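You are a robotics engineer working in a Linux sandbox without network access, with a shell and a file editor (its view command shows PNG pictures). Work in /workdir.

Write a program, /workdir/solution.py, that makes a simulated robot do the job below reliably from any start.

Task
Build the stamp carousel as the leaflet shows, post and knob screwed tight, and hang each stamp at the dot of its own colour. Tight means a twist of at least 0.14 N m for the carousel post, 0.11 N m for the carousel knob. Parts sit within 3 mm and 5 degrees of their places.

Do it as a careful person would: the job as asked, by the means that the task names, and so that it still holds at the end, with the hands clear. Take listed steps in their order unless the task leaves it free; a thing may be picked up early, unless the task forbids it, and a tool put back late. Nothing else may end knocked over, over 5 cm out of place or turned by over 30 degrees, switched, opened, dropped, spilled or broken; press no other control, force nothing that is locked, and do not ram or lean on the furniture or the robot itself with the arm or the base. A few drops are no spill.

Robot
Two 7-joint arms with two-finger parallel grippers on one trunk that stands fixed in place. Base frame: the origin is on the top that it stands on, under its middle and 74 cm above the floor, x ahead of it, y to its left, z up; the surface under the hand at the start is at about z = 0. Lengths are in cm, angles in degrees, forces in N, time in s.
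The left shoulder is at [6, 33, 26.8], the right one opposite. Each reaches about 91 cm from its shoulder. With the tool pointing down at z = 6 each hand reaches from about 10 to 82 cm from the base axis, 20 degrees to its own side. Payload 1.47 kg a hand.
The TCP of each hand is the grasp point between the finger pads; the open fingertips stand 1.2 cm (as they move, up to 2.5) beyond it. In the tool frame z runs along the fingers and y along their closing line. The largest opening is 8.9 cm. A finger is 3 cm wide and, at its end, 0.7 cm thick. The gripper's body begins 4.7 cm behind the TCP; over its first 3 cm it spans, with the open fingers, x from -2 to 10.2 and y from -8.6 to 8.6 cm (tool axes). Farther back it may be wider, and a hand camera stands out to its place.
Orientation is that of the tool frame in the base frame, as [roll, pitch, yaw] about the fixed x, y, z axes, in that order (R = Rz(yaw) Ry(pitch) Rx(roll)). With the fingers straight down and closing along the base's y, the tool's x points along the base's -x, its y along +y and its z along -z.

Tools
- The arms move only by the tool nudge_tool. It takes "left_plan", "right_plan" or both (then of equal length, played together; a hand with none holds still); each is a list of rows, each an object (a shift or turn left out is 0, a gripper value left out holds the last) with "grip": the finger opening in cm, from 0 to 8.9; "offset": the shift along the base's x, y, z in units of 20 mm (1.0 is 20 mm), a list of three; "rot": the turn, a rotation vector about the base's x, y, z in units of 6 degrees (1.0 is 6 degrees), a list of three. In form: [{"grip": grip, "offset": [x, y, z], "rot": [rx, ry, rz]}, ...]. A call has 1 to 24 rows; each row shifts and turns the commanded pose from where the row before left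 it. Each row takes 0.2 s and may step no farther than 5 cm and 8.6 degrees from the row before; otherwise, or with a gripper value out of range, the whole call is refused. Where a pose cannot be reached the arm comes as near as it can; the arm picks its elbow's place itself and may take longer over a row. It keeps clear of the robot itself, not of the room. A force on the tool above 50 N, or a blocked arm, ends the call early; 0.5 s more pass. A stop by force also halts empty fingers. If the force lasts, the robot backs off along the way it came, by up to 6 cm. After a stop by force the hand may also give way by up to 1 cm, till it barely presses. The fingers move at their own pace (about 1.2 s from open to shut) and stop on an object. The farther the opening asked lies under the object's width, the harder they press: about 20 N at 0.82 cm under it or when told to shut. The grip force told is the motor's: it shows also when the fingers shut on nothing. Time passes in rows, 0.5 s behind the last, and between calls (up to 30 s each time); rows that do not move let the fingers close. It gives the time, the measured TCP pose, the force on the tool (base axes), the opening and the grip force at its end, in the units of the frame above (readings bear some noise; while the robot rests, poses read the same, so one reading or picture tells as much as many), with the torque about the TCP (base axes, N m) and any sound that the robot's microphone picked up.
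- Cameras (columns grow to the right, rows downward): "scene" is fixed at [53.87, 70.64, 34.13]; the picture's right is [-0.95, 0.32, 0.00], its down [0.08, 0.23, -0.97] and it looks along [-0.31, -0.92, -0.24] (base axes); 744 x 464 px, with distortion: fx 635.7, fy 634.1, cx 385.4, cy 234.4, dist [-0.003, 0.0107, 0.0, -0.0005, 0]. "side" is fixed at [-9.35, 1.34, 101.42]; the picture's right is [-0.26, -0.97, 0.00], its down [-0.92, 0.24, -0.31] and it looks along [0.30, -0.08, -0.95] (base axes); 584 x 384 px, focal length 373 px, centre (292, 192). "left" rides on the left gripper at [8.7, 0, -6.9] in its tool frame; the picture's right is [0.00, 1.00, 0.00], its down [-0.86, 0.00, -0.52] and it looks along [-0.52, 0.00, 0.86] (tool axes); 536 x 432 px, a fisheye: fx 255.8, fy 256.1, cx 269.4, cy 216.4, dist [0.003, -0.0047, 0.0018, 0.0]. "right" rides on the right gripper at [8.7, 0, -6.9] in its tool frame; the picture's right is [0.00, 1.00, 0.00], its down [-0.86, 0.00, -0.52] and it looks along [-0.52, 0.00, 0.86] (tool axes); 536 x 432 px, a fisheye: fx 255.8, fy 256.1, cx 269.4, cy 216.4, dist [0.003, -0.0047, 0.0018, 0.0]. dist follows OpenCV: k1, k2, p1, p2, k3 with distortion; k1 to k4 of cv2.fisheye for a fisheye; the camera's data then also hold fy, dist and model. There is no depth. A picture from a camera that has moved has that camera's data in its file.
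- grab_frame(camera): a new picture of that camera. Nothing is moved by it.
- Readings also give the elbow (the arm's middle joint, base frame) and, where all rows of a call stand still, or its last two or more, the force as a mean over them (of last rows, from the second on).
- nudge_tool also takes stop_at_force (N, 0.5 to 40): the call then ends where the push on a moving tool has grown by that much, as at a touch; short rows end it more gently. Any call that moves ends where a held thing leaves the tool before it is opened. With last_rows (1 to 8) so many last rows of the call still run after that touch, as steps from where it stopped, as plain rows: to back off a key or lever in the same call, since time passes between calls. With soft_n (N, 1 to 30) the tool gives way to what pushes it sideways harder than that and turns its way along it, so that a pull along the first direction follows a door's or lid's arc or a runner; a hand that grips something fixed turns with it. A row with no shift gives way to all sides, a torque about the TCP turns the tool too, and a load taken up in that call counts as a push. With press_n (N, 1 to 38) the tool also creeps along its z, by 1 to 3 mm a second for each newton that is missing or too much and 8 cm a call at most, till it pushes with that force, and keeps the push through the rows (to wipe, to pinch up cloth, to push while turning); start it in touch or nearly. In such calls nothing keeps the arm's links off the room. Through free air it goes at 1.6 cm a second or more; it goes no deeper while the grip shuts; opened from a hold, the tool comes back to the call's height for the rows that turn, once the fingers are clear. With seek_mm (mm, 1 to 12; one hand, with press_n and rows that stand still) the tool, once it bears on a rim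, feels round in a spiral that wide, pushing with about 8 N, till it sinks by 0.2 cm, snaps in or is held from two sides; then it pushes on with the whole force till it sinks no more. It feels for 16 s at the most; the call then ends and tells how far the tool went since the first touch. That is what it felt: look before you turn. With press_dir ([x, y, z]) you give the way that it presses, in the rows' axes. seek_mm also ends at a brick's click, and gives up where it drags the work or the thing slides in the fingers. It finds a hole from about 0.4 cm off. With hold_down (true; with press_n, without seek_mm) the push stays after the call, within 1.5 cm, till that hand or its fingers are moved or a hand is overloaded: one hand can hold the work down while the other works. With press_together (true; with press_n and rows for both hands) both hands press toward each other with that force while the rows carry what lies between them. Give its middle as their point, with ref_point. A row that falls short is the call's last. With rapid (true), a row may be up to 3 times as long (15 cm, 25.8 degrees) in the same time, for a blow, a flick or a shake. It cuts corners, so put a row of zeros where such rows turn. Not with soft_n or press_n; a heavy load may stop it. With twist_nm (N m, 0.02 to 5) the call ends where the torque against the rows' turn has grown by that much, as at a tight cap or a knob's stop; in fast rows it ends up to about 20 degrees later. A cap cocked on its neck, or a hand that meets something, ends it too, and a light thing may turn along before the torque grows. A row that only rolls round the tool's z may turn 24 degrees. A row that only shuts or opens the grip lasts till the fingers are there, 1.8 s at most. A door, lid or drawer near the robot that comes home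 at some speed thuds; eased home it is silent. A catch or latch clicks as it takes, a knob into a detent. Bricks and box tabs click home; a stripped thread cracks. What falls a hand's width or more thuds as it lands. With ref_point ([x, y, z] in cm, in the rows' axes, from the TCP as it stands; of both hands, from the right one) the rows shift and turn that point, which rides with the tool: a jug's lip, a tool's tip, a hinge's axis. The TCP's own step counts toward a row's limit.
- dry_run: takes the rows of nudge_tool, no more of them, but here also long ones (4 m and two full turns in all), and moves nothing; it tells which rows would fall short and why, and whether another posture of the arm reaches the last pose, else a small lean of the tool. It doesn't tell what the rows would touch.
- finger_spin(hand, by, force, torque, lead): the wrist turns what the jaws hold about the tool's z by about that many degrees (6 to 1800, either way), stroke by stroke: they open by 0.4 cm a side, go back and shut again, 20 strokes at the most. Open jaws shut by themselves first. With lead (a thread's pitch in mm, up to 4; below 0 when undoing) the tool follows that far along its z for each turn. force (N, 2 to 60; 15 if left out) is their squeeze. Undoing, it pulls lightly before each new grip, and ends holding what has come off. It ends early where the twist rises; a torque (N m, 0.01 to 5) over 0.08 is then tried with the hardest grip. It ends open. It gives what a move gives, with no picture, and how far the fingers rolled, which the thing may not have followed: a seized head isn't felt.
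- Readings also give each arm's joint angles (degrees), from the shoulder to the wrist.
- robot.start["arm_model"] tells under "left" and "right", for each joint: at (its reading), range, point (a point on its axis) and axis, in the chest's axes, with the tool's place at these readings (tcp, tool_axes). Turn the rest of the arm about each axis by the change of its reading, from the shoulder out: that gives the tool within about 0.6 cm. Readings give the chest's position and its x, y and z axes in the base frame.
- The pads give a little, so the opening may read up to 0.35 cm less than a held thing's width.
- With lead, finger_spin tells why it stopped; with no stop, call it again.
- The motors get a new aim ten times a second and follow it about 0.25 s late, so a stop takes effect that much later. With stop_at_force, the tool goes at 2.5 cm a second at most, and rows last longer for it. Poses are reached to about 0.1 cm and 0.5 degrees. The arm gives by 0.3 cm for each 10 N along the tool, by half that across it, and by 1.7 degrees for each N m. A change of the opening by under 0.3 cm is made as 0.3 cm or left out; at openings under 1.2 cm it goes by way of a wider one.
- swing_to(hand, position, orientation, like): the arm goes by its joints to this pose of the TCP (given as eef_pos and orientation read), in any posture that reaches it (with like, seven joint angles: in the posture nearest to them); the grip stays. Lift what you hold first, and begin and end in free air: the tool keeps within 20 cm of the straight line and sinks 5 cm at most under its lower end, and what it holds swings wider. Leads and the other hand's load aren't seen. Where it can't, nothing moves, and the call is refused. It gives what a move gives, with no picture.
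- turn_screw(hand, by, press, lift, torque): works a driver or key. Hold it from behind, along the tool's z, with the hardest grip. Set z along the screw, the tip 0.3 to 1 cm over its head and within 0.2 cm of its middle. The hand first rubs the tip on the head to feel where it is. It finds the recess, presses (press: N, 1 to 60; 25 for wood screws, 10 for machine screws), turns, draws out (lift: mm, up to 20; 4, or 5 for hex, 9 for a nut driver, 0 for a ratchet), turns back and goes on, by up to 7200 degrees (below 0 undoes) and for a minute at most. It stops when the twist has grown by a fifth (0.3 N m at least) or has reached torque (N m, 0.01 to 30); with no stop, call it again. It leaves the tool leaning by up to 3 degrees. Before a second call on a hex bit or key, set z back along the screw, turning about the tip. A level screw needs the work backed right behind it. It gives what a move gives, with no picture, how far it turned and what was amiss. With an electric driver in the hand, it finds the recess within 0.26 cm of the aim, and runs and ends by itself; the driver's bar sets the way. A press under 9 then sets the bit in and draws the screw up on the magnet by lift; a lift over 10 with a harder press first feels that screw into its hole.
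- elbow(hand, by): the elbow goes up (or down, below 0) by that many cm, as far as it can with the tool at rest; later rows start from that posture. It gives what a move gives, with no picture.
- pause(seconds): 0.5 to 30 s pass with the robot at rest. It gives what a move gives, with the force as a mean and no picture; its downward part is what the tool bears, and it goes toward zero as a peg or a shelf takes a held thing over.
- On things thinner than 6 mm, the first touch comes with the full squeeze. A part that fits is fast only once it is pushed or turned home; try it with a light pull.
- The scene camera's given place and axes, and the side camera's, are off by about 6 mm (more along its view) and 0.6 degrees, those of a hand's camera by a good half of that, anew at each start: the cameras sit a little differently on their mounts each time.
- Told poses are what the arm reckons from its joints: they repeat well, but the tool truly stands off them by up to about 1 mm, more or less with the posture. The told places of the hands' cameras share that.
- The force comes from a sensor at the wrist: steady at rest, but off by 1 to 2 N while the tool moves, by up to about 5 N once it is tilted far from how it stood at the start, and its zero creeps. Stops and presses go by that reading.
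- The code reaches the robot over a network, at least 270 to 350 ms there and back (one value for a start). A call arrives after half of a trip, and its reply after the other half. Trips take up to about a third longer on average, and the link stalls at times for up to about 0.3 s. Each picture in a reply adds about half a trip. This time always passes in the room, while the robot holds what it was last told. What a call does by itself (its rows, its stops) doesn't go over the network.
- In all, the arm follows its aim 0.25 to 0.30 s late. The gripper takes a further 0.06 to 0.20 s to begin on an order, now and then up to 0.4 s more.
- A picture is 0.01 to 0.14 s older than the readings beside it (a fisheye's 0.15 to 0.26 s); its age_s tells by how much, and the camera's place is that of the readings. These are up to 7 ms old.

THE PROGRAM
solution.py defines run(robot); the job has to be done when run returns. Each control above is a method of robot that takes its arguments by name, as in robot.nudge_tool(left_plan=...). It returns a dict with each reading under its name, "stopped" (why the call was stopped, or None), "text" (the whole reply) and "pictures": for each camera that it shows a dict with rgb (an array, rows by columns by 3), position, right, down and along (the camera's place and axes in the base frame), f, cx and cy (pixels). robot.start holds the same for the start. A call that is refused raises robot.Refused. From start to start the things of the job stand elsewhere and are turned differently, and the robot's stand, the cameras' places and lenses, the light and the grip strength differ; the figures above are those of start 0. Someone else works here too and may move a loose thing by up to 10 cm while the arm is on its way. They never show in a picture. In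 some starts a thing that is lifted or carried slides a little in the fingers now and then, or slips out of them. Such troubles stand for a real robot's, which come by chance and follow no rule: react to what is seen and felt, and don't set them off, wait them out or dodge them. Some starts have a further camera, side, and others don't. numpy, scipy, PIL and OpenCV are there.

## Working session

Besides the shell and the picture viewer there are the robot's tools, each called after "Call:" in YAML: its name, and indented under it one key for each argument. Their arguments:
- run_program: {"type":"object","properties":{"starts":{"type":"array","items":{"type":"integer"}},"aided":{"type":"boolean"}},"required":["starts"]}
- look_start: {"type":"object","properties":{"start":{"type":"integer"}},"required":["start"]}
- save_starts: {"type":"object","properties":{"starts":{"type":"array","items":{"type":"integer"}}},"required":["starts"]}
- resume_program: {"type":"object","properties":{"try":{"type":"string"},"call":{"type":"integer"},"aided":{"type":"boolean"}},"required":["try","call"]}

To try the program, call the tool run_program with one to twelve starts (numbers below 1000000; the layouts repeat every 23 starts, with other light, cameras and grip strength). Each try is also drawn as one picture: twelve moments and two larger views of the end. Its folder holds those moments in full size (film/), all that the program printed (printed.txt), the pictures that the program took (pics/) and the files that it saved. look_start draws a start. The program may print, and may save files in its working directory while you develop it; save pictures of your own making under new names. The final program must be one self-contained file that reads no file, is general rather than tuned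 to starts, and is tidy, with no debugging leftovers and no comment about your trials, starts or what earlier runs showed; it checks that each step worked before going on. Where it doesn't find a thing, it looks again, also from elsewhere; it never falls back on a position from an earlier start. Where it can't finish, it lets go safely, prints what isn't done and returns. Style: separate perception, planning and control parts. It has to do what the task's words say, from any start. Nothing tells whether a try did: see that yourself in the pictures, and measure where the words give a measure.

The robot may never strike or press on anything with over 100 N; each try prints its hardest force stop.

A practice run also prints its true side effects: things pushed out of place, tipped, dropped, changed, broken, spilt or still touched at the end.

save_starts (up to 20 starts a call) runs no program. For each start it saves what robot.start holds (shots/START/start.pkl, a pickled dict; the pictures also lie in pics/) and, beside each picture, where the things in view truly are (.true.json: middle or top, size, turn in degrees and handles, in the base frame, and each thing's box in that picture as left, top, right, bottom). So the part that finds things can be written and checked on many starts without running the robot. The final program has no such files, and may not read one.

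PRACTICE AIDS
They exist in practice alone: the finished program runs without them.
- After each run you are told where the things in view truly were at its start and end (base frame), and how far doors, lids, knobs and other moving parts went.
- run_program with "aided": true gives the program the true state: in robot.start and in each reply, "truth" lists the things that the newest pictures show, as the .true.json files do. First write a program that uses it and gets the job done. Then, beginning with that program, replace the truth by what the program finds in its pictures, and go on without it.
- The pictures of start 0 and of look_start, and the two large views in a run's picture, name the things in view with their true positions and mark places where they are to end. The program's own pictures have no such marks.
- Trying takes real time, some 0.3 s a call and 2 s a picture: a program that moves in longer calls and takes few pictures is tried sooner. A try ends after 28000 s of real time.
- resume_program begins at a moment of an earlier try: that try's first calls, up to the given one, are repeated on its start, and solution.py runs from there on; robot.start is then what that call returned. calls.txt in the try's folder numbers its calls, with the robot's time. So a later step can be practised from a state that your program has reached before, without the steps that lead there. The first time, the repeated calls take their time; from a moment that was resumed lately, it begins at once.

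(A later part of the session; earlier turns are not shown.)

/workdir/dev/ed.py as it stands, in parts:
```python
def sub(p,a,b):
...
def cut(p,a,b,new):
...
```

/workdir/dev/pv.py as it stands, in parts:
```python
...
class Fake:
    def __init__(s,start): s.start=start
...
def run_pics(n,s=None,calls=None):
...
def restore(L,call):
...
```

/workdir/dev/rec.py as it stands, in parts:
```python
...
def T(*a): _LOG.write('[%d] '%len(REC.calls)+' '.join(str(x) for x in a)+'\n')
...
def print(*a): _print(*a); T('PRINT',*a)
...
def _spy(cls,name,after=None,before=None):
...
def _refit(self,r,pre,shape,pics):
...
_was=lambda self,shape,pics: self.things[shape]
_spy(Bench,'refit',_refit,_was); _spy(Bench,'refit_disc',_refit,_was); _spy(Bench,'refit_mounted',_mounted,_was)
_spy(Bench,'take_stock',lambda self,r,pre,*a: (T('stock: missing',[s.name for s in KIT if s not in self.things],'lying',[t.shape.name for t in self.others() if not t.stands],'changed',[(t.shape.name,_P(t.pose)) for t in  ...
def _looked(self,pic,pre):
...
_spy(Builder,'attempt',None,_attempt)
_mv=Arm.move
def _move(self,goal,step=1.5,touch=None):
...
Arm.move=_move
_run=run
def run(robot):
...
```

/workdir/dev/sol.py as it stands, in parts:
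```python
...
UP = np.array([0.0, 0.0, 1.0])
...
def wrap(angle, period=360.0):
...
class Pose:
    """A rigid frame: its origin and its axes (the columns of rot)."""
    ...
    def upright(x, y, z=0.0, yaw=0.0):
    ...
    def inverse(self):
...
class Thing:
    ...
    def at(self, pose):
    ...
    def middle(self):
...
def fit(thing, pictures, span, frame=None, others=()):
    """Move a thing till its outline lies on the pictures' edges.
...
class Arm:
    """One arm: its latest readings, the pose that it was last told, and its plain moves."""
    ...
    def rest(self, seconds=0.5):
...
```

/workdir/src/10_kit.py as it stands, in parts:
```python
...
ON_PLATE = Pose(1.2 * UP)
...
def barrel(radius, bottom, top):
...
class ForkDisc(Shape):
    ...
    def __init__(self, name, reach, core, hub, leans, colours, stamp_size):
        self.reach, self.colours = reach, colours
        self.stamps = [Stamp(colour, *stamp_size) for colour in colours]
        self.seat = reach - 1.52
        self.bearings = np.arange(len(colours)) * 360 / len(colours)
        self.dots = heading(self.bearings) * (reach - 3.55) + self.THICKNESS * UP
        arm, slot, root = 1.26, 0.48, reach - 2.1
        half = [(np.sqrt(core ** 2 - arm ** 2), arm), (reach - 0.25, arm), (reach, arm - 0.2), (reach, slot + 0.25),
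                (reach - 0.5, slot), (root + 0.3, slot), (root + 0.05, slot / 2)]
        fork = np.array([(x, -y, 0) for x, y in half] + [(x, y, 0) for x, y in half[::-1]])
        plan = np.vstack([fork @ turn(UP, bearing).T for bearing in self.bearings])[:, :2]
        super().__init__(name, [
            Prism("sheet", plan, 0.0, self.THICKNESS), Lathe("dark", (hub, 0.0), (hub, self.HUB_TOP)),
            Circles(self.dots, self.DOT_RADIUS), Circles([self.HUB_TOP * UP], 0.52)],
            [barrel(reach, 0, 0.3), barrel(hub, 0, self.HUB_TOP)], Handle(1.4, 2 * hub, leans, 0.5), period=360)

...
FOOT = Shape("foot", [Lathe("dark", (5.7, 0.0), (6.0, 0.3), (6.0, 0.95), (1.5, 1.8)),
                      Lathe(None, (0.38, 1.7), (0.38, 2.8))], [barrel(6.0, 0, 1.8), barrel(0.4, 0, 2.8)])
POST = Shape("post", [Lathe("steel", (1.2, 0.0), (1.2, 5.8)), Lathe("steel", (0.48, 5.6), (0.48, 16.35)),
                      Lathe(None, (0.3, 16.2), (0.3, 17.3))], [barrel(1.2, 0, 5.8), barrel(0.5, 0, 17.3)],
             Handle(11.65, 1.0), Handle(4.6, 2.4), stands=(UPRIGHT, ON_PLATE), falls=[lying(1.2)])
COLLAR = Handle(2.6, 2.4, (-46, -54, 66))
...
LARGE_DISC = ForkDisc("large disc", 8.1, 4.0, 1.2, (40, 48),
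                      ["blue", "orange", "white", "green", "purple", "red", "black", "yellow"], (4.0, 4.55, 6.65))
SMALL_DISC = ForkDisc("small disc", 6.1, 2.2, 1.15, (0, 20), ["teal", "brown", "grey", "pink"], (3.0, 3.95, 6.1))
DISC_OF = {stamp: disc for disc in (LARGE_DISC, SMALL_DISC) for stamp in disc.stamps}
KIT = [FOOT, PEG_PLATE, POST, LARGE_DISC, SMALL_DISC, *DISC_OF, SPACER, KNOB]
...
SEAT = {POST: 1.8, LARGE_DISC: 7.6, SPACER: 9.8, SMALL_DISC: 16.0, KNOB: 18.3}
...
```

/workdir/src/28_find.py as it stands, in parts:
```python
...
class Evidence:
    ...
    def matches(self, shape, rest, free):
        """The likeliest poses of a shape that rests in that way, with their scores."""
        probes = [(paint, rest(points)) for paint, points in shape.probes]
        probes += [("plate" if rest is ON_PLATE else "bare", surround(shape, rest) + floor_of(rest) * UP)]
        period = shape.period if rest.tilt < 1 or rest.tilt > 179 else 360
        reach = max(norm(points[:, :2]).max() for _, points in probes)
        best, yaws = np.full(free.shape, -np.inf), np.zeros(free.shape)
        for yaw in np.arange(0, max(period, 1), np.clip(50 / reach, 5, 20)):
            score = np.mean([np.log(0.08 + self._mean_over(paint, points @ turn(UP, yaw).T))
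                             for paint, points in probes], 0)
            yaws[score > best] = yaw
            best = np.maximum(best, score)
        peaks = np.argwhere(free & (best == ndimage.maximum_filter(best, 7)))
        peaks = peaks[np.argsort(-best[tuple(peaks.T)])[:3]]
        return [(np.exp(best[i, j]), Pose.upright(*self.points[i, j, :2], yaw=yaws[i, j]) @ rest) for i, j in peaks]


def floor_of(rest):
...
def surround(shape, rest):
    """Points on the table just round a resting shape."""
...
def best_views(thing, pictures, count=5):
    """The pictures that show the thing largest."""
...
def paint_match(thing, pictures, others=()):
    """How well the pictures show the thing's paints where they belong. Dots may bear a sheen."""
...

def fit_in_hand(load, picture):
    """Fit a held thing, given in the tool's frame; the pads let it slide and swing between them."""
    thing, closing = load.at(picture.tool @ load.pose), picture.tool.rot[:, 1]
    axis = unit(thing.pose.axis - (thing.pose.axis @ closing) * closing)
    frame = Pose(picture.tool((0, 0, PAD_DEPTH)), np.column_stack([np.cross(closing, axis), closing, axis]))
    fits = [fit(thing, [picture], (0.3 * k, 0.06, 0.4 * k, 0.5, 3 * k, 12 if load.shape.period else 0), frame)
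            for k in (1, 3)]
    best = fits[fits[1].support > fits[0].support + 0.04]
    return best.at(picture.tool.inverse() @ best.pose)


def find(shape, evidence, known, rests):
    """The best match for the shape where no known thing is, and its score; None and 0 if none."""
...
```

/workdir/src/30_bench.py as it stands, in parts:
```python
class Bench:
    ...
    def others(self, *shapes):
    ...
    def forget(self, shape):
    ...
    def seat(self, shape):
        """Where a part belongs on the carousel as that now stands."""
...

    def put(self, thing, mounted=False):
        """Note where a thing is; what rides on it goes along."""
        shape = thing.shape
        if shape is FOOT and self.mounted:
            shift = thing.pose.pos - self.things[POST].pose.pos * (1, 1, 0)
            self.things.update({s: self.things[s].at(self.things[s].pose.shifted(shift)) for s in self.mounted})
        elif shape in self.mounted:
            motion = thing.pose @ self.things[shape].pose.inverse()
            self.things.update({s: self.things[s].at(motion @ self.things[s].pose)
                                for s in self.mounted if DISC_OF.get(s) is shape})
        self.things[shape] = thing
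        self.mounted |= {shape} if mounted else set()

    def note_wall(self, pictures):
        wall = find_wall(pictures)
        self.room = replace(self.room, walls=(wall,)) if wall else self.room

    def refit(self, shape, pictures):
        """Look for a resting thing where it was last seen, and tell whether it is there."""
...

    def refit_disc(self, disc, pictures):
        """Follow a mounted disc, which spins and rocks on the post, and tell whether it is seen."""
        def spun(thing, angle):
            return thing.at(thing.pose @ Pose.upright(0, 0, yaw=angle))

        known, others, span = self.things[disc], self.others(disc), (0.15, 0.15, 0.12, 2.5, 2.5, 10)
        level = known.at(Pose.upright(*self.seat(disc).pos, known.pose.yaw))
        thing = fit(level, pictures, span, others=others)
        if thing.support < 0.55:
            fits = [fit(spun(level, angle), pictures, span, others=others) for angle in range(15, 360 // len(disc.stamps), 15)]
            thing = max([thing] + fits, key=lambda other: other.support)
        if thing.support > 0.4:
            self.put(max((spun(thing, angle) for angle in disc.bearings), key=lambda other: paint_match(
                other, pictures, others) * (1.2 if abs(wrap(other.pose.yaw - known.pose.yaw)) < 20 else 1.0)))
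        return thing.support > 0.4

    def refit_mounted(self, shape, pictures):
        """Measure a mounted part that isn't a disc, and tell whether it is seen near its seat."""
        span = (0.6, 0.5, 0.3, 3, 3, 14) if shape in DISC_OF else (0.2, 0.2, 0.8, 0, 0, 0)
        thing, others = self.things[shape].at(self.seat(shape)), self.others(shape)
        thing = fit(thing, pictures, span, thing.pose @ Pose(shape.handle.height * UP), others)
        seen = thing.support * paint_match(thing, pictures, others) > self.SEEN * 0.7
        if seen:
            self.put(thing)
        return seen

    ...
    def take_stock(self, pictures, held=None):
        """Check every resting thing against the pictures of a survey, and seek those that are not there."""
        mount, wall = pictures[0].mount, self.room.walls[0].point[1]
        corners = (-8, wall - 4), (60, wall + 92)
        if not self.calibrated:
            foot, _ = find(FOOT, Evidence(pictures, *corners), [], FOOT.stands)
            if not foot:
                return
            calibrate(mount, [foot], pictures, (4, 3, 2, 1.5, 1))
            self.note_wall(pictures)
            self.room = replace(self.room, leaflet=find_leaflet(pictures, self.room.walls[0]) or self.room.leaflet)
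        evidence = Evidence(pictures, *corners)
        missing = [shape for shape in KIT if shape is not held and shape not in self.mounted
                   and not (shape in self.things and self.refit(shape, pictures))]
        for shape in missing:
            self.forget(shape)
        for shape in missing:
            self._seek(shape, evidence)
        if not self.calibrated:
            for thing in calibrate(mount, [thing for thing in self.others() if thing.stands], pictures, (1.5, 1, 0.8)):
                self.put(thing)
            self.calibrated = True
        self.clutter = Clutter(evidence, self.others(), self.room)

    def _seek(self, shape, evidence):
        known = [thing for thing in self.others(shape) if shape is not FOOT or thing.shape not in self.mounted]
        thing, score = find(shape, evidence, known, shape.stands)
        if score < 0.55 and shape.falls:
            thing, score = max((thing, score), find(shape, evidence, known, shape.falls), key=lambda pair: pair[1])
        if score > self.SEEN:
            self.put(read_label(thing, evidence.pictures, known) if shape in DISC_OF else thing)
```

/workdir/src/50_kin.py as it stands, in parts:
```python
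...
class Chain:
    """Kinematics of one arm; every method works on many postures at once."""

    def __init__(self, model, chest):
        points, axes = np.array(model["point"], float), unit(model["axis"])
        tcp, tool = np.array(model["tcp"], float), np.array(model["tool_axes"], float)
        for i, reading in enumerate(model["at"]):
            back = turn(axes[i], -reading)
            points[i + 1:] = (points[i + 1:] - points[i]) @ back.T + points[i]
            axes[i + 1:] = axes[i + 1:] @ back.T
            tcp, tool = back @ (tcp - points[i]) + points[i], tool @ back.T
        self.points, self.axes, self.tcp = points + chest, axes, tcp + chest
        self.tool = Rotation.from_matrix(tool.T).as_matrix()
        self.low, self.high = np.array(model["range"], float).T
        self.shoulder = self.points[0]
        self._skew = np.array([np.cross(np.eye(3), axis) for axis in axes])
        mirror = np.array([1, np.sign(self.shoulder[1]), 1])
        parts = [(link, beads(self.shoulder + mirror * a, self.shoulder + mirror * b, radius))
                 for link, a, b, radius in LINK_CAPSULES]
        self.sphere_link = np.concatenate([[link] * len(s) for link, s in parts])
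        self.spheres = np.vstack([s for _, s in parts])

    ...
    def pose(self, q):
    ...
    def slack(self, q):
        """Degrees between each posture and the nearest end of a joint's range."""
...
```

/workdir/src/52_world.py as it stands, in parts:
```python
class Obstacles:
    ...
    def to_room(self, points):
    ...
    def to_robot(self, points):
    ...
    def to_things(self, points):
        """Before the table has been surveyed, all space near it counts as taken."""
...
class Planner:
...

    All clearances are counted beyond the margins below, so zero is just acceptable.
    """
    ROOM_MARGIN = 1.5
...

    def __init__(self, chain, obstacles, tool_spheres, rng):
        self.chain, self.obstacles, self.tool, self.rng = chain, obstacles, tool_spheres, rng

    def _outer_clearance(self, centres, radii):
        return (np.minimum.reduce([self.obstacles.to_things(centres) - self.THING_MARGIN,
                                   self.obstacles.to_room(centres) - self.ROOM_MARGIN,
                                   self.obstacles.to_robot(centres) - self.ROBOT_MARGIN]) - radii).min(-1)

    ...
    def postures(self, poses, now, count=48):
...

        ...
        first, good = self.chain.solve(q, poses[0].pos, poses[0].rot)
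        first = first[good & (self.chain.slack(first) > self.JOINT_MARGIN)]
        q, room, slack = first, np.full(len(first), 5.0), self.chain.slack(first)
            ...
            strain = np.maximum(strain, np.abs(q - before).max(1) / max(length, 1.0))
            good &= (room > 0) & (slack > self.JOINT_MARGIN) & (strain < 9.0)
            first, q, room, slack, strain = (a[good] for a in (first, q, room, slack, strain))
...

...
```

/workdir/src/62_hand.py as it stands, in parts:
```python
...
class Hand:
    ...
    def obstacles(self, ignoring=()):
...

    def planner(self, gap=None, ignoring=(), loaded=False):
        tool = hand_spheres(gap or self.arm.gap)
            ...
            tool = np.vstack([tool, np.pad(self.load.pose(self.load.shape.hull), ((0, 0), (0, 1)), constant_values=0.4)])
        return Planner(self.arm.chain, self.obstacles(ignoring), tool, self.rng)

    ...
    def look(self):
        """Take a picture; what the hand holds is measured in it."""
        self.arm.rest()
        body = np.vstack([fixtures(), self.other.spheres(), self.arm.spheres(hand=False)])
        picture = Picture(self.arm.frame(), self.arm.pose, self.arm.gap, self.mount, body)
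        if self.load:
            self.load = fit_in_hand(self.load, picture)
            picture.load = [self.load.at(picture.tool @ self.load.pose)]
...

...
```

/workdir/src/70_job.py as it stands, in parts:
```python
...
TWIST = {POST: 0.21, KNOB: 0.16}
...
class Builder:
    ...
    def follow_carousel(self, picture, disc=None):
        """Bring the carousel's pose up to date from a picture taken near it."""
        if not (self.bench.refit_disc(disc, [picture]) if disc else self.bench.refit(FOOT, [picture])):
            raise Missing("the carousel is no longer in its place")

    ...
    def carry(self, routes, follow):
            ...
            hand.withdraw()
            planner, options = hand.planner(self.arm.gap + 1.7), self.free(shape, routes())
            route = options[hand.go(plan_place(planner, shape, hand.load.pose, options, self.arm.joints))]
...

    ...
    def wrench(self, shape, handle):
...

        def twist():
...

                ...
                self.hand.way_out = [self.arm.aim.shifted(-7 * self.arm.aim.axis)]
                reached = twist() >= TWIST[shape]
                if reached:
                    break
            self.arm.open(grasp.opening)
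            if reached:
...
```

```bash
cd /workdir && cat > dev/e.py <<'E'
from ed import *
sub('src/10_kit.py','[barrel(1.2, 0, 5.8), barrel(0.5, 0, 17.3)],','\n             [barrel(1.2, 0, 5.8), barrel(0.5, 0, 16.35), barrel(0.3, 0, 17.3)],')
sub('src/10_kit.py','(0.3, 17.3))], \n','(0.3, 17.3))],\n')
sub('src/10_kit.py','self.seat = reach - 1.52','self.seat = reach - 1.57')
cut('src/30_bench.py','    def put(','    def note_wall','''    def put(self, thing, mounted=False):
        """Note where a thing is; what rides on it goes along."""
        shape = thing.shape
        if shape in self.things and (shape is FOOT or shape in self.mounted):
            motion = thing.pose @ self.things[shape].pose.inverse()
            riders = self.mounted if shape is FOOT else [s for s in self.mounted if DISC_OF.get(s) is shape]
            self.things.update({s: self.things[s].at(motion @ self.things[s].pose) for s in riders})
        self.things[shape] = thing
        self.mounted |= {shape} if mounted else set()

''')
cut('src/30_bench.py','    def refit_disc(','    def refit_mounted','''    def refit_carousel(self, pictures, disc=None):
        """Follow the carousel by the given disc, else by its highest one or its foot, and tell whether it is seen."""
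        disc = disc or next((disc for disc in (SMALL_DISC, LARGE_DISC) if disc in self.mounted), None)
        if not disc:
            return self.refit(FOOT, pictures)
        level = self.things[disc].at(Pose.upright(*self.seat(disc).pos, self.things[disc].pose.yaw))
        thing = fit_on_post(level, best_views(level, pictures), self.others(disc))
        if thing.support > 0.4:
            self._put_disc(thing)
        return thing.support > 0.4

    def _put_disc(self, thing):
        self.put(self.things[FOOT].at(Pose.upright(*thing.middle[:2])))
        self.put(thing)

''')
sub('src/28_find.py','def fit_in_hand(','''def fit_on_post(disc, pictures, others):
    """Fit a mounted disc, which spins and rocks; its dots tell which fork is which."""
    def spun(thing, angle):
        return thing.at(thing.pose @ Pose.upright(0, 0, yaw=angle))

    def likelihood(thing):
        return paint_match(thing, pictures, others) * (1.2 if abs(wrap(thing.pose.yaw - disc.pose.yaw)) < 20 else 1.0)

    best = fit(disc, pictures, (0.15, 0.15, 0.12, 2.5, 2.5, 10), others=others)
    if best.support < 0.55:
        rough = [fit(spun(disc, angle), pictures, (0.7, 0.7, 0, 0, 0, 10), others=others)
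                 for angle in np.arange(0, disc.shape.bearings[1], 15)]
        again = fit(max(rough, key=lambda thing: thing.support), pictures, (0.15, 0.15, 0.12, 2.5, 2.5, 3), others=others)
        best = again if again.support > best.support + 0.05 else best
    return max((spun(best, angle) for angle in disc.shape.bearings), key=likelihood) if pictures else best


def fit_in_hand(''')
cut('src/30_bench.py','''        missing = [shape for shape in KIT if shape is not held''','''        for shape in missing:
            self.forget''','''        if self.mounted and not self.refit_carousel(pictures):
            self._seek_carousel(evidence)
        missing = [shape for shape in KIT if shape is not held and shape not in self.mounted
                   and not (shape is FOOT and self.mounted) and not (shape in self.things and self.refit(shape, pictures))]
''')
cut('src/30_bench.py','    def _seek(','''        thing, score = find(shape, evidence, known, shape.stands)''','''    def _seek_carousel(self, evidence):
        shape = LARGE_DISC if LARGE_DISC in self.mounted else FOOT
        thing, score = find(shape, evidence, [], [Pose(SEAT.get(shape, 0.0) * UP)])
        if score > self.SEEN * 0.7:
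            self.put(thing) if shape is FOOT else self._put_disc(thing)

    def _seek(self, shape, evidence):
        known = self.others(shape)
''')
sub('src/28_find.py','''        probes += [("plate" if rest is ON_PLATE else "bare", surround(shape, rest) + floor_of(rest) * UP)]''','''        probes += [("plate" if rest is ON_PLATE else "bare", surround(shape, rest) + floor_of(rest) * UP)]''')
sub('src/70_job.py','''        if not (self.bench.refit_disc(disc, [picture]) if disc else self.bench.refit(FOOT, [picture])):''','''        if not self.bench.refit_carousel([picture], disc):''')
# hysteresis and joint limit
sub('src/52_world.py','''    All clearances are counted beyond the margins below, so zero is just acceptable.''','''    All clearances are counted beyond the margins below, so zero is just acceptable. The margins
    are eased by a share for a move that was already planned once and may now be a little different.''')
sub('src/52_world.py','''    def __init__(self, chain, obstacles, tool_spheres, rng):
        self.chain, self.obstacles, self.tool, self.rng = chain, obstacles, tool_spheres, rng
''','''    def __init__(self, chain, obstacles, tool_spheres, rng, ease=0.0):
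        self.chain, self.obstacles, self.tool, self.rng = chain, obstacles, tool_spheres, rng
        self.strictness = 1.0 - ease
''')
sub('src/52_world.py','''        return (np.minimum.reduce([self.obstacles.to_things(centres) - self.THING_MARGIN,
                                   self.obstacles.to_room(centres) - self.ROOM_MARGIN,
                                   self.obstacles.to_robot(centres) - self.ROBOT_MARGIN]) - radii).min(-1)''','''        return (np.minimum.reduce([self.obstacles.to_things(centres) - self.THING_MARGIN * self.strictness,
                                   self.obstacles.to_room(centres) - self.ROOM_MARGIN * self.strictness,
                                   self.obstacles.to_robot(centres) - self.ROBOT_MARGIN * self.strictness])
                - radii).min(-1)''')
sub('src/52_world.py','''        first = first[good & (self.chain.slack(first) > self.JOINT_MARGIN)]''','''        least_slack = self.JOINT_MARGIN * self.strictness
        first = first[good & (self.chain.slack(first) > least_slack)]''')
sub('src/52_world.py','(slack > self.JOINT_MARGIN) & (strain < 9.0)','(slack > least_slack) & (strain * self.strictness < 9.0)')
sub('src/62_hand.py','def planner(self, gap=None, ignoring=(), loaded=False):','def planner(self, gap=None, ignoring=(), loaded=False, ease=0.0):')
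sub('src/62_hand.py','self.obstacles(ignoring), tool, self.rng)','self.obstacles(ignoring), tool, self.rng, ease)')
sub('src/70_job.py','hand.planner(self.arm.gap + 1.7), self.free','hand.planner(shape.handle.width + 1.7, ease=0.4), self.free')
sub('src/50_kin.py','''        self.low, self.high = np.array(model["range"], float).T
''','''        self.low, self.high = np.array(model["range"], float).T
        self.low[1], self.high[1] = -self.MOST_LEAN, self.MOST_LEAN
''')
sub('src/50_kin.py','''many postures at once."""
''','''many postures at once."""
    MOST_LEAN = 84.0
''')
sub('src/70_job.py','''                reached = twist() >= TWIST[shape]
                if reached:
                    break
''','''                self.arm.rest()
                reached = twist() >= TWIST[shape]
                if reached:
                    break
''')
sub('dev/rec.py',"_spy(Bench,'refit_disc',_refit,_was); ","")
sub('dev/rec.py',"_spy(Bench,'take_stock'","""def _car(self,r,pre,pics,disc=None):
    d=disc or next((d for d in (SMALL_DISC,LARGE_DISC) if d in self.mounted),None)
    if d: _refit(self,r,pre[d],d,pics)
_spy(Bench,'refit_carousel',_car,lambda self,*a: dict(self.things))
_spy(Bench,'take_stock'""")
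cut('dev/rec.py','_mv=Arm.move','_run=run','''_rest=Arm.rest
def _rest2(self,*a):
    fr=sys._getframe(1); w=fr.f_code.co_name=='wrench'
    if w: before=fr.f_locals['twist']()
    _rest(self,*a)
    if w: T('  wrench %.3f %.3f F'%(before,fr.f_locals['twist']()),self.force-fr.f_locals['idle_force'])
Arm.rest=_rest2
''')
E
python3 dev/e.py; python3 dev/build.py dev/rec.py; cat dev/t_plan.py; cat > dev/t.py <<'E'
from pv import *
for s,calls in((1,[345,366,387,417,447]),(2,[287,319,338,368,398,428]),(3,None)):
  P,L=run_pics(21,s,calls or range(420,600))
  for p in P[:6]:
    b=restore(L,p.call-1); B=b.bench; [B.forget(t.shape) for t in p.load]
    f=B.things[FOOT].pose.pos; r=B.refit_carousel([p]); d=SMALL_DISC if SMALL_DISC in B.mounted else LARGE_DISC
    print(s,p.call,r,B.things[FOOT].pose.pos[:2],'%.2f'%B.things[d].support,'%.1f'%B.things[d].pose.yaw,d.name)
E
cd dev; python3 t.py
```

```text
2177 lines
from pv import *
BY={s.name:s for s in KIT}
def builder(n,s):
    L=pickle.load(open(folder(n,s)+'/log.pkl','rb')); b=Builder(Fake(L['start'])); last=[c for _,_,c in L['calls'] if 'right_eef_pos' in c][-1]
    b.arm.reading=b.idle.arm.reading=last; d=pickle.load(open(f'/tmp/bench{s}.pkl','rb')); B=b.bench; B.room,B.clutter=d['room'],d['clutter']
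    for k,(p,l) in d['things'].items(): B.put(Thing(BY[k],p,label=l))
    return b
def desc(g): return '%d/%d'%(round(g.pose.yaw),round(np.degrees(np.arcsin(g.pose.rot[2,0]))))
if __name__=='__main__':
  for n,s in SETS[int(sys.argv[1]):int(sys.argv[2])]:
    b=builder(n,s); B=b.bench; out=[]; t0=time.time(); now=b.arm.joints
    def pick(shape,routes):
        global now
        pl=b.hand.planner(shape.handle.width+1.7,[shape]); ch=plan_pick(pl,B.things[shape],b.free(shape,routes),now)
        if not ch:
            ch=plan_pick(pl,B.things[shape],b.free(shape,b.spare_routes(shape,B.things[shape].pose.pos)),now)
            return '%s NONE at %s d%.0f wall %.0f -> %s'%(shape.name[:5],B.things[shape].pose.pos[:2].round(),norm(B.things[shape].pose.pos-(6,-33,0)),B.room.walls[0].distance(B.things[shape].pose.pos),desc(ch[0][2]) if ch else 'NEVER')
        w=b.hand.planner(shape.handle.width+1.7).way(now,ch[0][1]); now=ch[0][1]
        return '%s %s %.1f%s'%(shape.name[:3],desc(ch[0][2]),ch[0][0],'' if w and len(w)<4 else ' way%s'%(w and len(w)))
    c=B.things[FOOT].pose.pos
    for sh in B.loose():
        p=B.things[sh].pose(sh.hull)
        if norm((B.things[sh].middle-c)[:2])<ELBOW_ROOM and sh is not POST:
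            r=b.spare_routes(sh,B.things[sh].pose.pos); out.append('aside:'+pick(sh,r)); B.put(B.things[sh].at(r[0][-1]))
    for sh in [POST,LARGE_DISC,*[LARGE_DISC.stamps[k] for k in STAMP_ORDER[LARGE_DISC]],SPACER,SMALL_DISC,KNOB,*SMALL_DISC.stamps]:
        out.append(pick(sh,stack_routes(B,sh) if sh in SEAT else hanging_routes(B,sh))); B.forget(sh); B.put(Thing(sh,B.seat(sh)),True)
        if sh is POST:
            t=B.things[POST]; sw=lambda g,a:g.turned(turn(UP,-a),t.pose.pos)
            ch=b.plan_grip(t,grasps(t,COLLAR),lambda g:[sw(g,12),sw(g,24)]); out.append('collar '+(desc(ch[0][2])+' %.1f'%ch[0][0] if ch else 'NONE'))
    print(s,'%.0fs'%(time.time()-t0),' | '.join(out))
1 345 True [30.77 -3.53] 0.63 -120.6 large disc
1 366 True [30.89 -3.57] 0.67 -120.5 large disc
1 387 True [30.87 -3.63] 0.67 -120.9 small disc
1 417 True [30.88 -3.61] 0.70 -120.9 small disc
1 447 True [30.88 -3.65] 0.69 -120.9 small disc
2 287 True [32.78 -4.44] 0.68 -98.1 large disc
2 319 True [32.87 -4.46] 0.69 -98.2 large disc
2 338 True [32.82 -4.42] 0.70 -98.1 large disc
2 368 True [32.82 -4.42] 0.72 -98.1 large disc
2 398 True [32.83 -4.42] 0.69 -98.2 large disc
2 428 True [32.82 -4.43] 0.70 -98.1 large disc
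3 422 True [ 33.62 -25.07] 0.75 -120.4 large disc
3 425 True [ 33.65 -24.96] 0.67 -120.3 large disc
3 428 True [ 33.66 -24.86] 0.74 -120.2 large disc
3 431 True [ 33.72 -24.93] 0.70 -120.3 large disc
3 434 True [ 33.73 -24.85] 0.70 -120.1 large disc
3 437 True [ 33.63 -24.88] 0.73 -120.3 large disc
```

Call:
run_program:
  starts: [2,1,3,4]

```text
start 2: the program ran to its end; ended at 1431 s after 551 calls; force stops 0; side effects: none; picture: runs/022_start2/film.png
truly, at the start (base frame, cm): carousel foot middle [32.8, -4.4, 1.4], turned -90.0 degrees; spacer tube middle [14.2, -14.6, 3.1], turned 59.0 degrees; large fork disc middle [40.4, 12.7, 1.1], turned -93.0 degrees; black knob stamp middle [25.2, 15.8, 3.4], turned 174.0 degrees; yellow knob stamp middle [18.9, 18.3, 3.4], turned -107.0 degrees; blue knob stamp middle [27.5, -17.7, 3.4], turned 95.0 degrees; orange knob stamp middle [8.9, 10.4, 3.4], turned -27.0 degrees; white knob stamp middle [25.5, -36.7, 3.4], turned 162.0 degrees; green knob stamp middle [19.8, -11.9, 3.4], turned -61.0 degrees; purple knob stamp middle [6.4, -13.9, 3.4], turned -131.0 degrees; red knob stamp middle [25.3, 22.7, 3.4], turned -116.0 degrees; small fork disc middle [38.8, -21.9, 1.1], turned -92.0 degrees; pink knob stamp middle [18.7, -25.4, 3.1], turned -69.0 degrees; teal knob stamp middle [27.1, 9.6, 3.1], turned -121.0 degrees; brown knob stamp middle [33.9, -33.5, 3.1], turned -78.0 degrees; grey knob stamp middle [5.2, 16.1, 3.1], turned -159.0 degrees
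truly, at the end (base frame, cm): carousel foot middle [32.9, -4.4, 1.4], turned -89.0 degrees; spacer tube middle [33.0, -4.5, 12.9], turned 18.0 degrees; large fork disc middle [32.9, -4.4, 8.7], turned -110.0 degrees; black knob stamp middle [26.8, -2.2, 6.7], turned -109.0 degrees; yellow knob stamp middle [27.0, -7.1, 6.7], turned -63.0 degrees; blue knob stamp middle [30.7, -10.5, 6.7], turned -19.0 degrees; orange knob stamp middle [35.8, -10.2, 6.7], turned 25.0 degrees; white knob stamp middle [39.0, -6.5, 6.7], turned 71.0 degrees; green knob stamp middle [38.7, -1.6, 6.7], turned 117.0 degrees; purple knob stamp middle [35.1, 1.8, 6.7], turned 161.0 degrees; red knob stamp middle [30.1, 1.6, 6.7], turned -154.0 degrees; small fork disc middle [32.9, -4.4, 17.1], turned -98.0 degrees; pink knob stamp middle [28.3, -3.7, 15.4], turned -99.0 degrees; teal knob stamp middle [32.3, -8.8, 15.4], turned -12.0 degrees; brown knob stamp middle [38.6, -5.3, 15.5], turned 87.0 degrees; grey knob stamp middle [33.7, 0.2, 15.4], turned 171.0 degrees
Trying to put the post on: the post does not go down to its seat.
Trying to put the post on: the post does not go down to its seat.
Trying to put the large disc on: the large disc does not go down to its seat.
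The carousel is built and all stamps hang.
cpu 63 s, calls 551

start 1: the program ran to its end; ended at 1174 s after 423 calls; force stops 0; side effects: none; picture: runs/022_start1/film.png
truly, at the start (base frame, cm): carousel foot middle [31.1, -3.7, 1.4], turned -89.0 degrees; spacer tube middle [43.9, -8.7, 3.1], turned 58.0 degrees; large fork disc middle [40.5, 18.0, 1.1], turned -93.0 degrees; black knob stamp middle [27.9, 16.6, 3.4], turned -80.0 degrees; yellow knob stamp middle [16.9, 21.1, 3.4], turned 117.0 degrees; blue knob stamp middle [23.1, -15.9, 3.4], turned -93.0 degrees; orange knob stamp middle [14.7, -3.5, 3.4], turned -25.0 degrees; white knob stamp middle [6.5, -22.9, 3.4], turned 131.0 degrees; green knob stamp middle [29.0, -14.3, 3.4], turned -79.0 degrees; purple knob stamp middle [15.1, -10.8, 3.4], turned -44.0 degrees; red knob stamp middle [22.6, 24.9, 3.4], turned 76.0 degrees; small fork disc middle [44.6, -22.7, 1.1], turned 94.0 degrees; pink knob stamp middle [32.8, -20.5, 3.1], turned 123.0 degrees; teal knob stamp middle [17.6, 4.1, 3.1], turned -54.0 degrees; brown knob stamp middle [21.8, -29.2, 3.1], turned -129.0 degrees; grey knob stamp middle [9.7, 9.6, 3.1], turned -51.0 degrees
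truly, at the end (base frame, cm): carousel foot middle [31.1, -4.3, 1.4], turned -89.0 degrees; spacer tube middle [31.1, -4.3, 12.9], turned 58.0 degrees; large fork disc middle [31.1, -4.2, 8.7], turned -120.0 degrees; black knob stamp middle [25.3, -1.0, 6.7], turned -119.0 degrees; yellow knob stamp middle [24.8, -5.8, 6.7], turned -74.0 degrees; blue knob stamp middle [27.8, -9.8, 6.7], turned -30.0 degrees; orange knob stamp middle [32.7, -10.5, 6.7], turned 15.0 degrees; white knob stamp middle [36.7, -7.4, 6.7], turned 60.0 degrees; green knob stamp middle [37.3, -2.5, 6.7], turned 104.0 degrees; purple knob stamp middle [34.2, 1.4, 6.7], turned 150.0 degrees; red knob stamp middle [29.3, 2.0, 6.7], turned -164.0 degrees; small fork disc middle [31.1, -4.3, 17.1], turned -126.0 degrees; pink knob stamp middle [32.8, -20.5, 3.1], turned 123.0 degrees; teal knob stamp middle [17.6, 4.1, 3.1], turned -54.0 degrees; brown knob stamp middle [21.8, -29.2, 3.1], turned -129.0 degrees; grey knob stamp middle [9.7, 9.6, 3.1], turned -51.0 degrees
Trying to hang the purple stamp: a swing was refused: it found no way there; nothing moved.
Trying to put the knob on: the knob does not go down to its seat.
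Trying to put the knob on: the knob does not go down to its seat.
Trying to put the knob on: the knob does not go down to its seat.
Trying to put the knob on: the knob does not go down to its seat.
Trying to put the knob on: the knob does not go down to its seat.
Trying to put the knob on: the knob does not go down to its seat.
Stopping: could not put the knob on.
Not done: teal stamp not in place, brown stamp not in place, grey stamp not in place, pink stamp not in place, knob not in place, knob not tight.
cpu 53 s, calls 423

start 3: the program ran to its end; ended at 551 s after 229 calls; force stops 0; side effects: none; picture: runs/022_start3/film.png
truly, at the start (base frame, cm): carousel foot middle [33.7, -24.8, 1.4], turned -95.0 degrees; spacer tube middle [45.3, -28.1, 4.3], turned -122.0 degrees; large fork disc middle [43.4, -5.6, 1.1], turned -91.0 degrees; black knob stamp middle [26.1, -4.4, 3.4], turned -16.0 degrees; yellow knob stamp middle [14.4, 3.9, 3.4], turned 28.0 degrees; blue knob stamp middle [28.8, -35.9, 3.4], turned -87.0 degrees; orange knob stamp middle [17.3, -18.9, 3.4], turned 129.0 degrees; white knob stamp middle [4.8, -45.2, 3.4], turned -10.0 degrees; green knob stamp middle [21.2, -42.9, 3.4], turned -76.0 degrees; purple knob stamp middle [21.1, -35.4, 3.4], turned 32.0 degrees; red knob stamp middle [23.7, 5.3, 3.4], turned 114.0 degrees; small fork disc middle [44.3, -42.2, 1.1], turned -111.0 degrees; pink knob stamp middle [24.1, -54.0, 3.1], turned 72.0 degrees; teal knob stamp middle [26.7, -14.1, 3.1], turned -103.0 degrees; brown knob stamp middle [29.0, -43.3, 3.1], turned 55.0 degrees; grey knob stamp middle [8.6, -20.7, 3.1], turned 148.0 degrees
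truly, at the end (base frame, cm): carousel foot middle [33.7, -24.9, 1.4], turned -97.0 degrees; spacer tube middle [34.0, 5.9, 3.1], turned -122.0 degrees; large fork disc middle [33.7, -24.9, 8.7], turned -120.0 degrees; black knob stamp middle [26.1, -4.4, 3.4], turned -16.0 degrees; yellow knob stamp middle [14.4, 3.9, 3.4], turned 28.0 degrees; blue knob stamp middle [30.5, -30.5, 6.7], turned -30.0 degrees; orange knob stamp middle [17.3, -18.9, 3.4], turned 129.0 degrees; white knob stamp middle [4.8, -45.2, 3.4], turned -10.0 degrees; green knob stamp middle [21.2, -42.9, 3.4], turned -76.0 degrees; purple knob stamp middle [36.8, -19.3, 6.7], turned 151.0 degrees; red knob stamp middle [23.7, 5.3, 3.4], turned 114.0 degrees; small fork disc middle [44.3, -42.2, 1.1], turned -111.0 degrees; pink knob stamp middle [24.1, -54.0, 3.1], turned 72.0 degrees; teal knob stamp middle [26.7, -14.1, 3.1], turned -103.0 degrees; brown knob stamp middle [29.0, -43.3, 3.1], turned 55.0 degrees; grey knob stamp middle [8.6, -20.7, 3.1], turned 148.0 degrees
Trying to hang the white stamp: a swing was refused: it found no way there; nothing moved.
Trying to hang the white stamp: a swing was refused: it found no way there; nothing moved.
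Trying to hang the white stamp: a swing was refused: it found no way there; nothing moved.
Trying to hang the white stamp: a swing was refused: it found no way there; nothing moved.
Trying to hang the white stamp: a swing was refused: it found no way there; nothing moved.
Trying to hang the white stamp: a swing was refused: it found no way there; nothing moved.
Stopping: could not hang the white stamp.
Not done: small disc not in place, orange stamp not in place, white stamp not in place, green stamp not in place, red stamp not in place, black stamp not in place, yellow stamp not in place, teal stamp not in place, brown stamp not in place, grey stamp not in place, pink stamp not in place, spacer not in place, knob not in place, knob not tight.
cpu 53 s, calls 229

start 4: the program crashed; ended at 518 s after 212 calls; force stops 0; side effects: none; picture: runs/022_start4/film.png
truly, at the start (base frame, cm): carousel foot middle [36.6, -21.4, 1.4], turned 12.0 degrees; spacer tube middle [17.5, -31.2, 3.1], turned 65.0 degrees; large fork disc middle [38.7, -0.2, 1.1], turned 179.0 degrees; black knob stamp middle [26.5, -1.7, 3.4], turned -72.0 degrees; yellow knob stamp middle [13.8, -0.6, 3.4], turned 74.0 degrees; blue knob stamp middle [26.9, -37.8, 3.4], turned -27.0 degrees; orange knob stamp middle [9.5, -13.8, 3.4], turned 153.0 degrees; white knob stamp middle [27.5, -57.3, 3.4], turned -77.0 degrees; green knob stamp middle [28.9, -44.1, 3.4], turned 163.0 degrees; purple knob stamp middle [15.2, -41.3, 3.4], turned -72.0 degrees; red knob stamp middle [24.4, 4.7, 3.4], turned -111.0 degrees; small fork disc middle [43.7, -36.9, 1.1], turned -92.0 degrees; pink knob stamp middle [26.9, -49.5, 3.1], turned -10.0 degrees; teal knob stamp middle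 [19.2, -13.9, 3.1], turned 159.0 degrees; brown knob stamp middle [42.0, -50.2, 3.1], turned -92.0 degrees; grey knob stamp middle [24.6, -10.5, 3.1], turned 115.0 degrees
truly, at the end (base frame, cm): carousel foot middle [36.6, -21.4, 1.4], turned 12.0 degrees; spacer tube middle [17.5, -31.2, 3.1], turned 65.0 degrees; large fork disc middle [36.6, -21.4, 8.7], turned 178.0 degrees; black knob stamp middle [26.5, -1.7, 3.4], turned -72.0 degrees; yellow knob stamp middle [13.8, -0.6, 3.4], turned 74.0 degrees; blue knob stamp middle [36.5, -6.4, 1.6], turned 94.0 degrees; orange knob stamp middle [9.5, -13.8, 3.4], turned 153.0 degrees; white knob stamp middle [27.5, -57.3, 3.4], turned -77.0 degrees; green knob stamp middle [28.9, -44.1, 3.4], turned 163.0 degrees; purple knob stamp middle [15.2, -41.3, 3.4], turned -72.0 degrees; red knob stamp middle [24.4, 4.7, 3.4], turned -111.0 degrees; small fork disc middle [43.7, -36.9, 1.1], turned -92.0 degrees; pink knob stamp middle [26.9, -49.5, 3.1], turned -10.0 degrees; teal knob stamp middle [19.2, -13.9, 3.1], turned 159.0 degrees; brown knob stamp middle [42.0, -50.2, 3.1], turned -92.0 degrees; grey knob stamp middle [24.6, -10.5, 3.1], turned 115.0 degrees
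Trying to put the large disc on: the part slipped out of the fingers.
Trying to hang the blue stamp: a swing was refused: it found no way there; nothing moved.
Trying to hang the blue stamp: a swing was refused: it found no way there; nothing moved.
Trying to hang the blue stamp: a swing was refused: it found no way there; nothing moved.
Trying to hang the blue stamp: a swing was refused: it found no way there; nothing moved.
Trying to hang the blue stamp: a swing was refused: it found no way there; nothing moved.
Trying to hang the blue stamp: a swing was refused: it found no way there; nothing moved.
Stopping: could not hang the blue stamp.
Trying to put a part down: the part slipped out of the fingers.
cpu 49 s, calls 212
Traceback (most recent call last):
  File "solution.py", line 2176, in run
    try: _run(r)
         ~~~~^^^
  File "solution.py", line 2096, in run
    part()
    ~~~~^^
  File "solution.py", line 1823, in finish
    self.attempt("put a part down", self.set_down)
    ~~~~~~~~~~~~^^^^^^^^^^^^^^^^^^^^^^^^^^^^^^^^^^
  File "solution.py", line 2129, in g
    r=f(self,*a,**k)
  File "solution.py", line 1799, in attempt
    return step(*arguments)
  File "solution.py", line 1950, in set_down
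    routes = self.spare_routes(self.hand.load.shape, self.arm.pose.pos * (1, 1, 0))
                               ^^^^^^^^^^^^^^^^^^^^
AttributeError: 'NoneType' object has no attribute 'shape'
```

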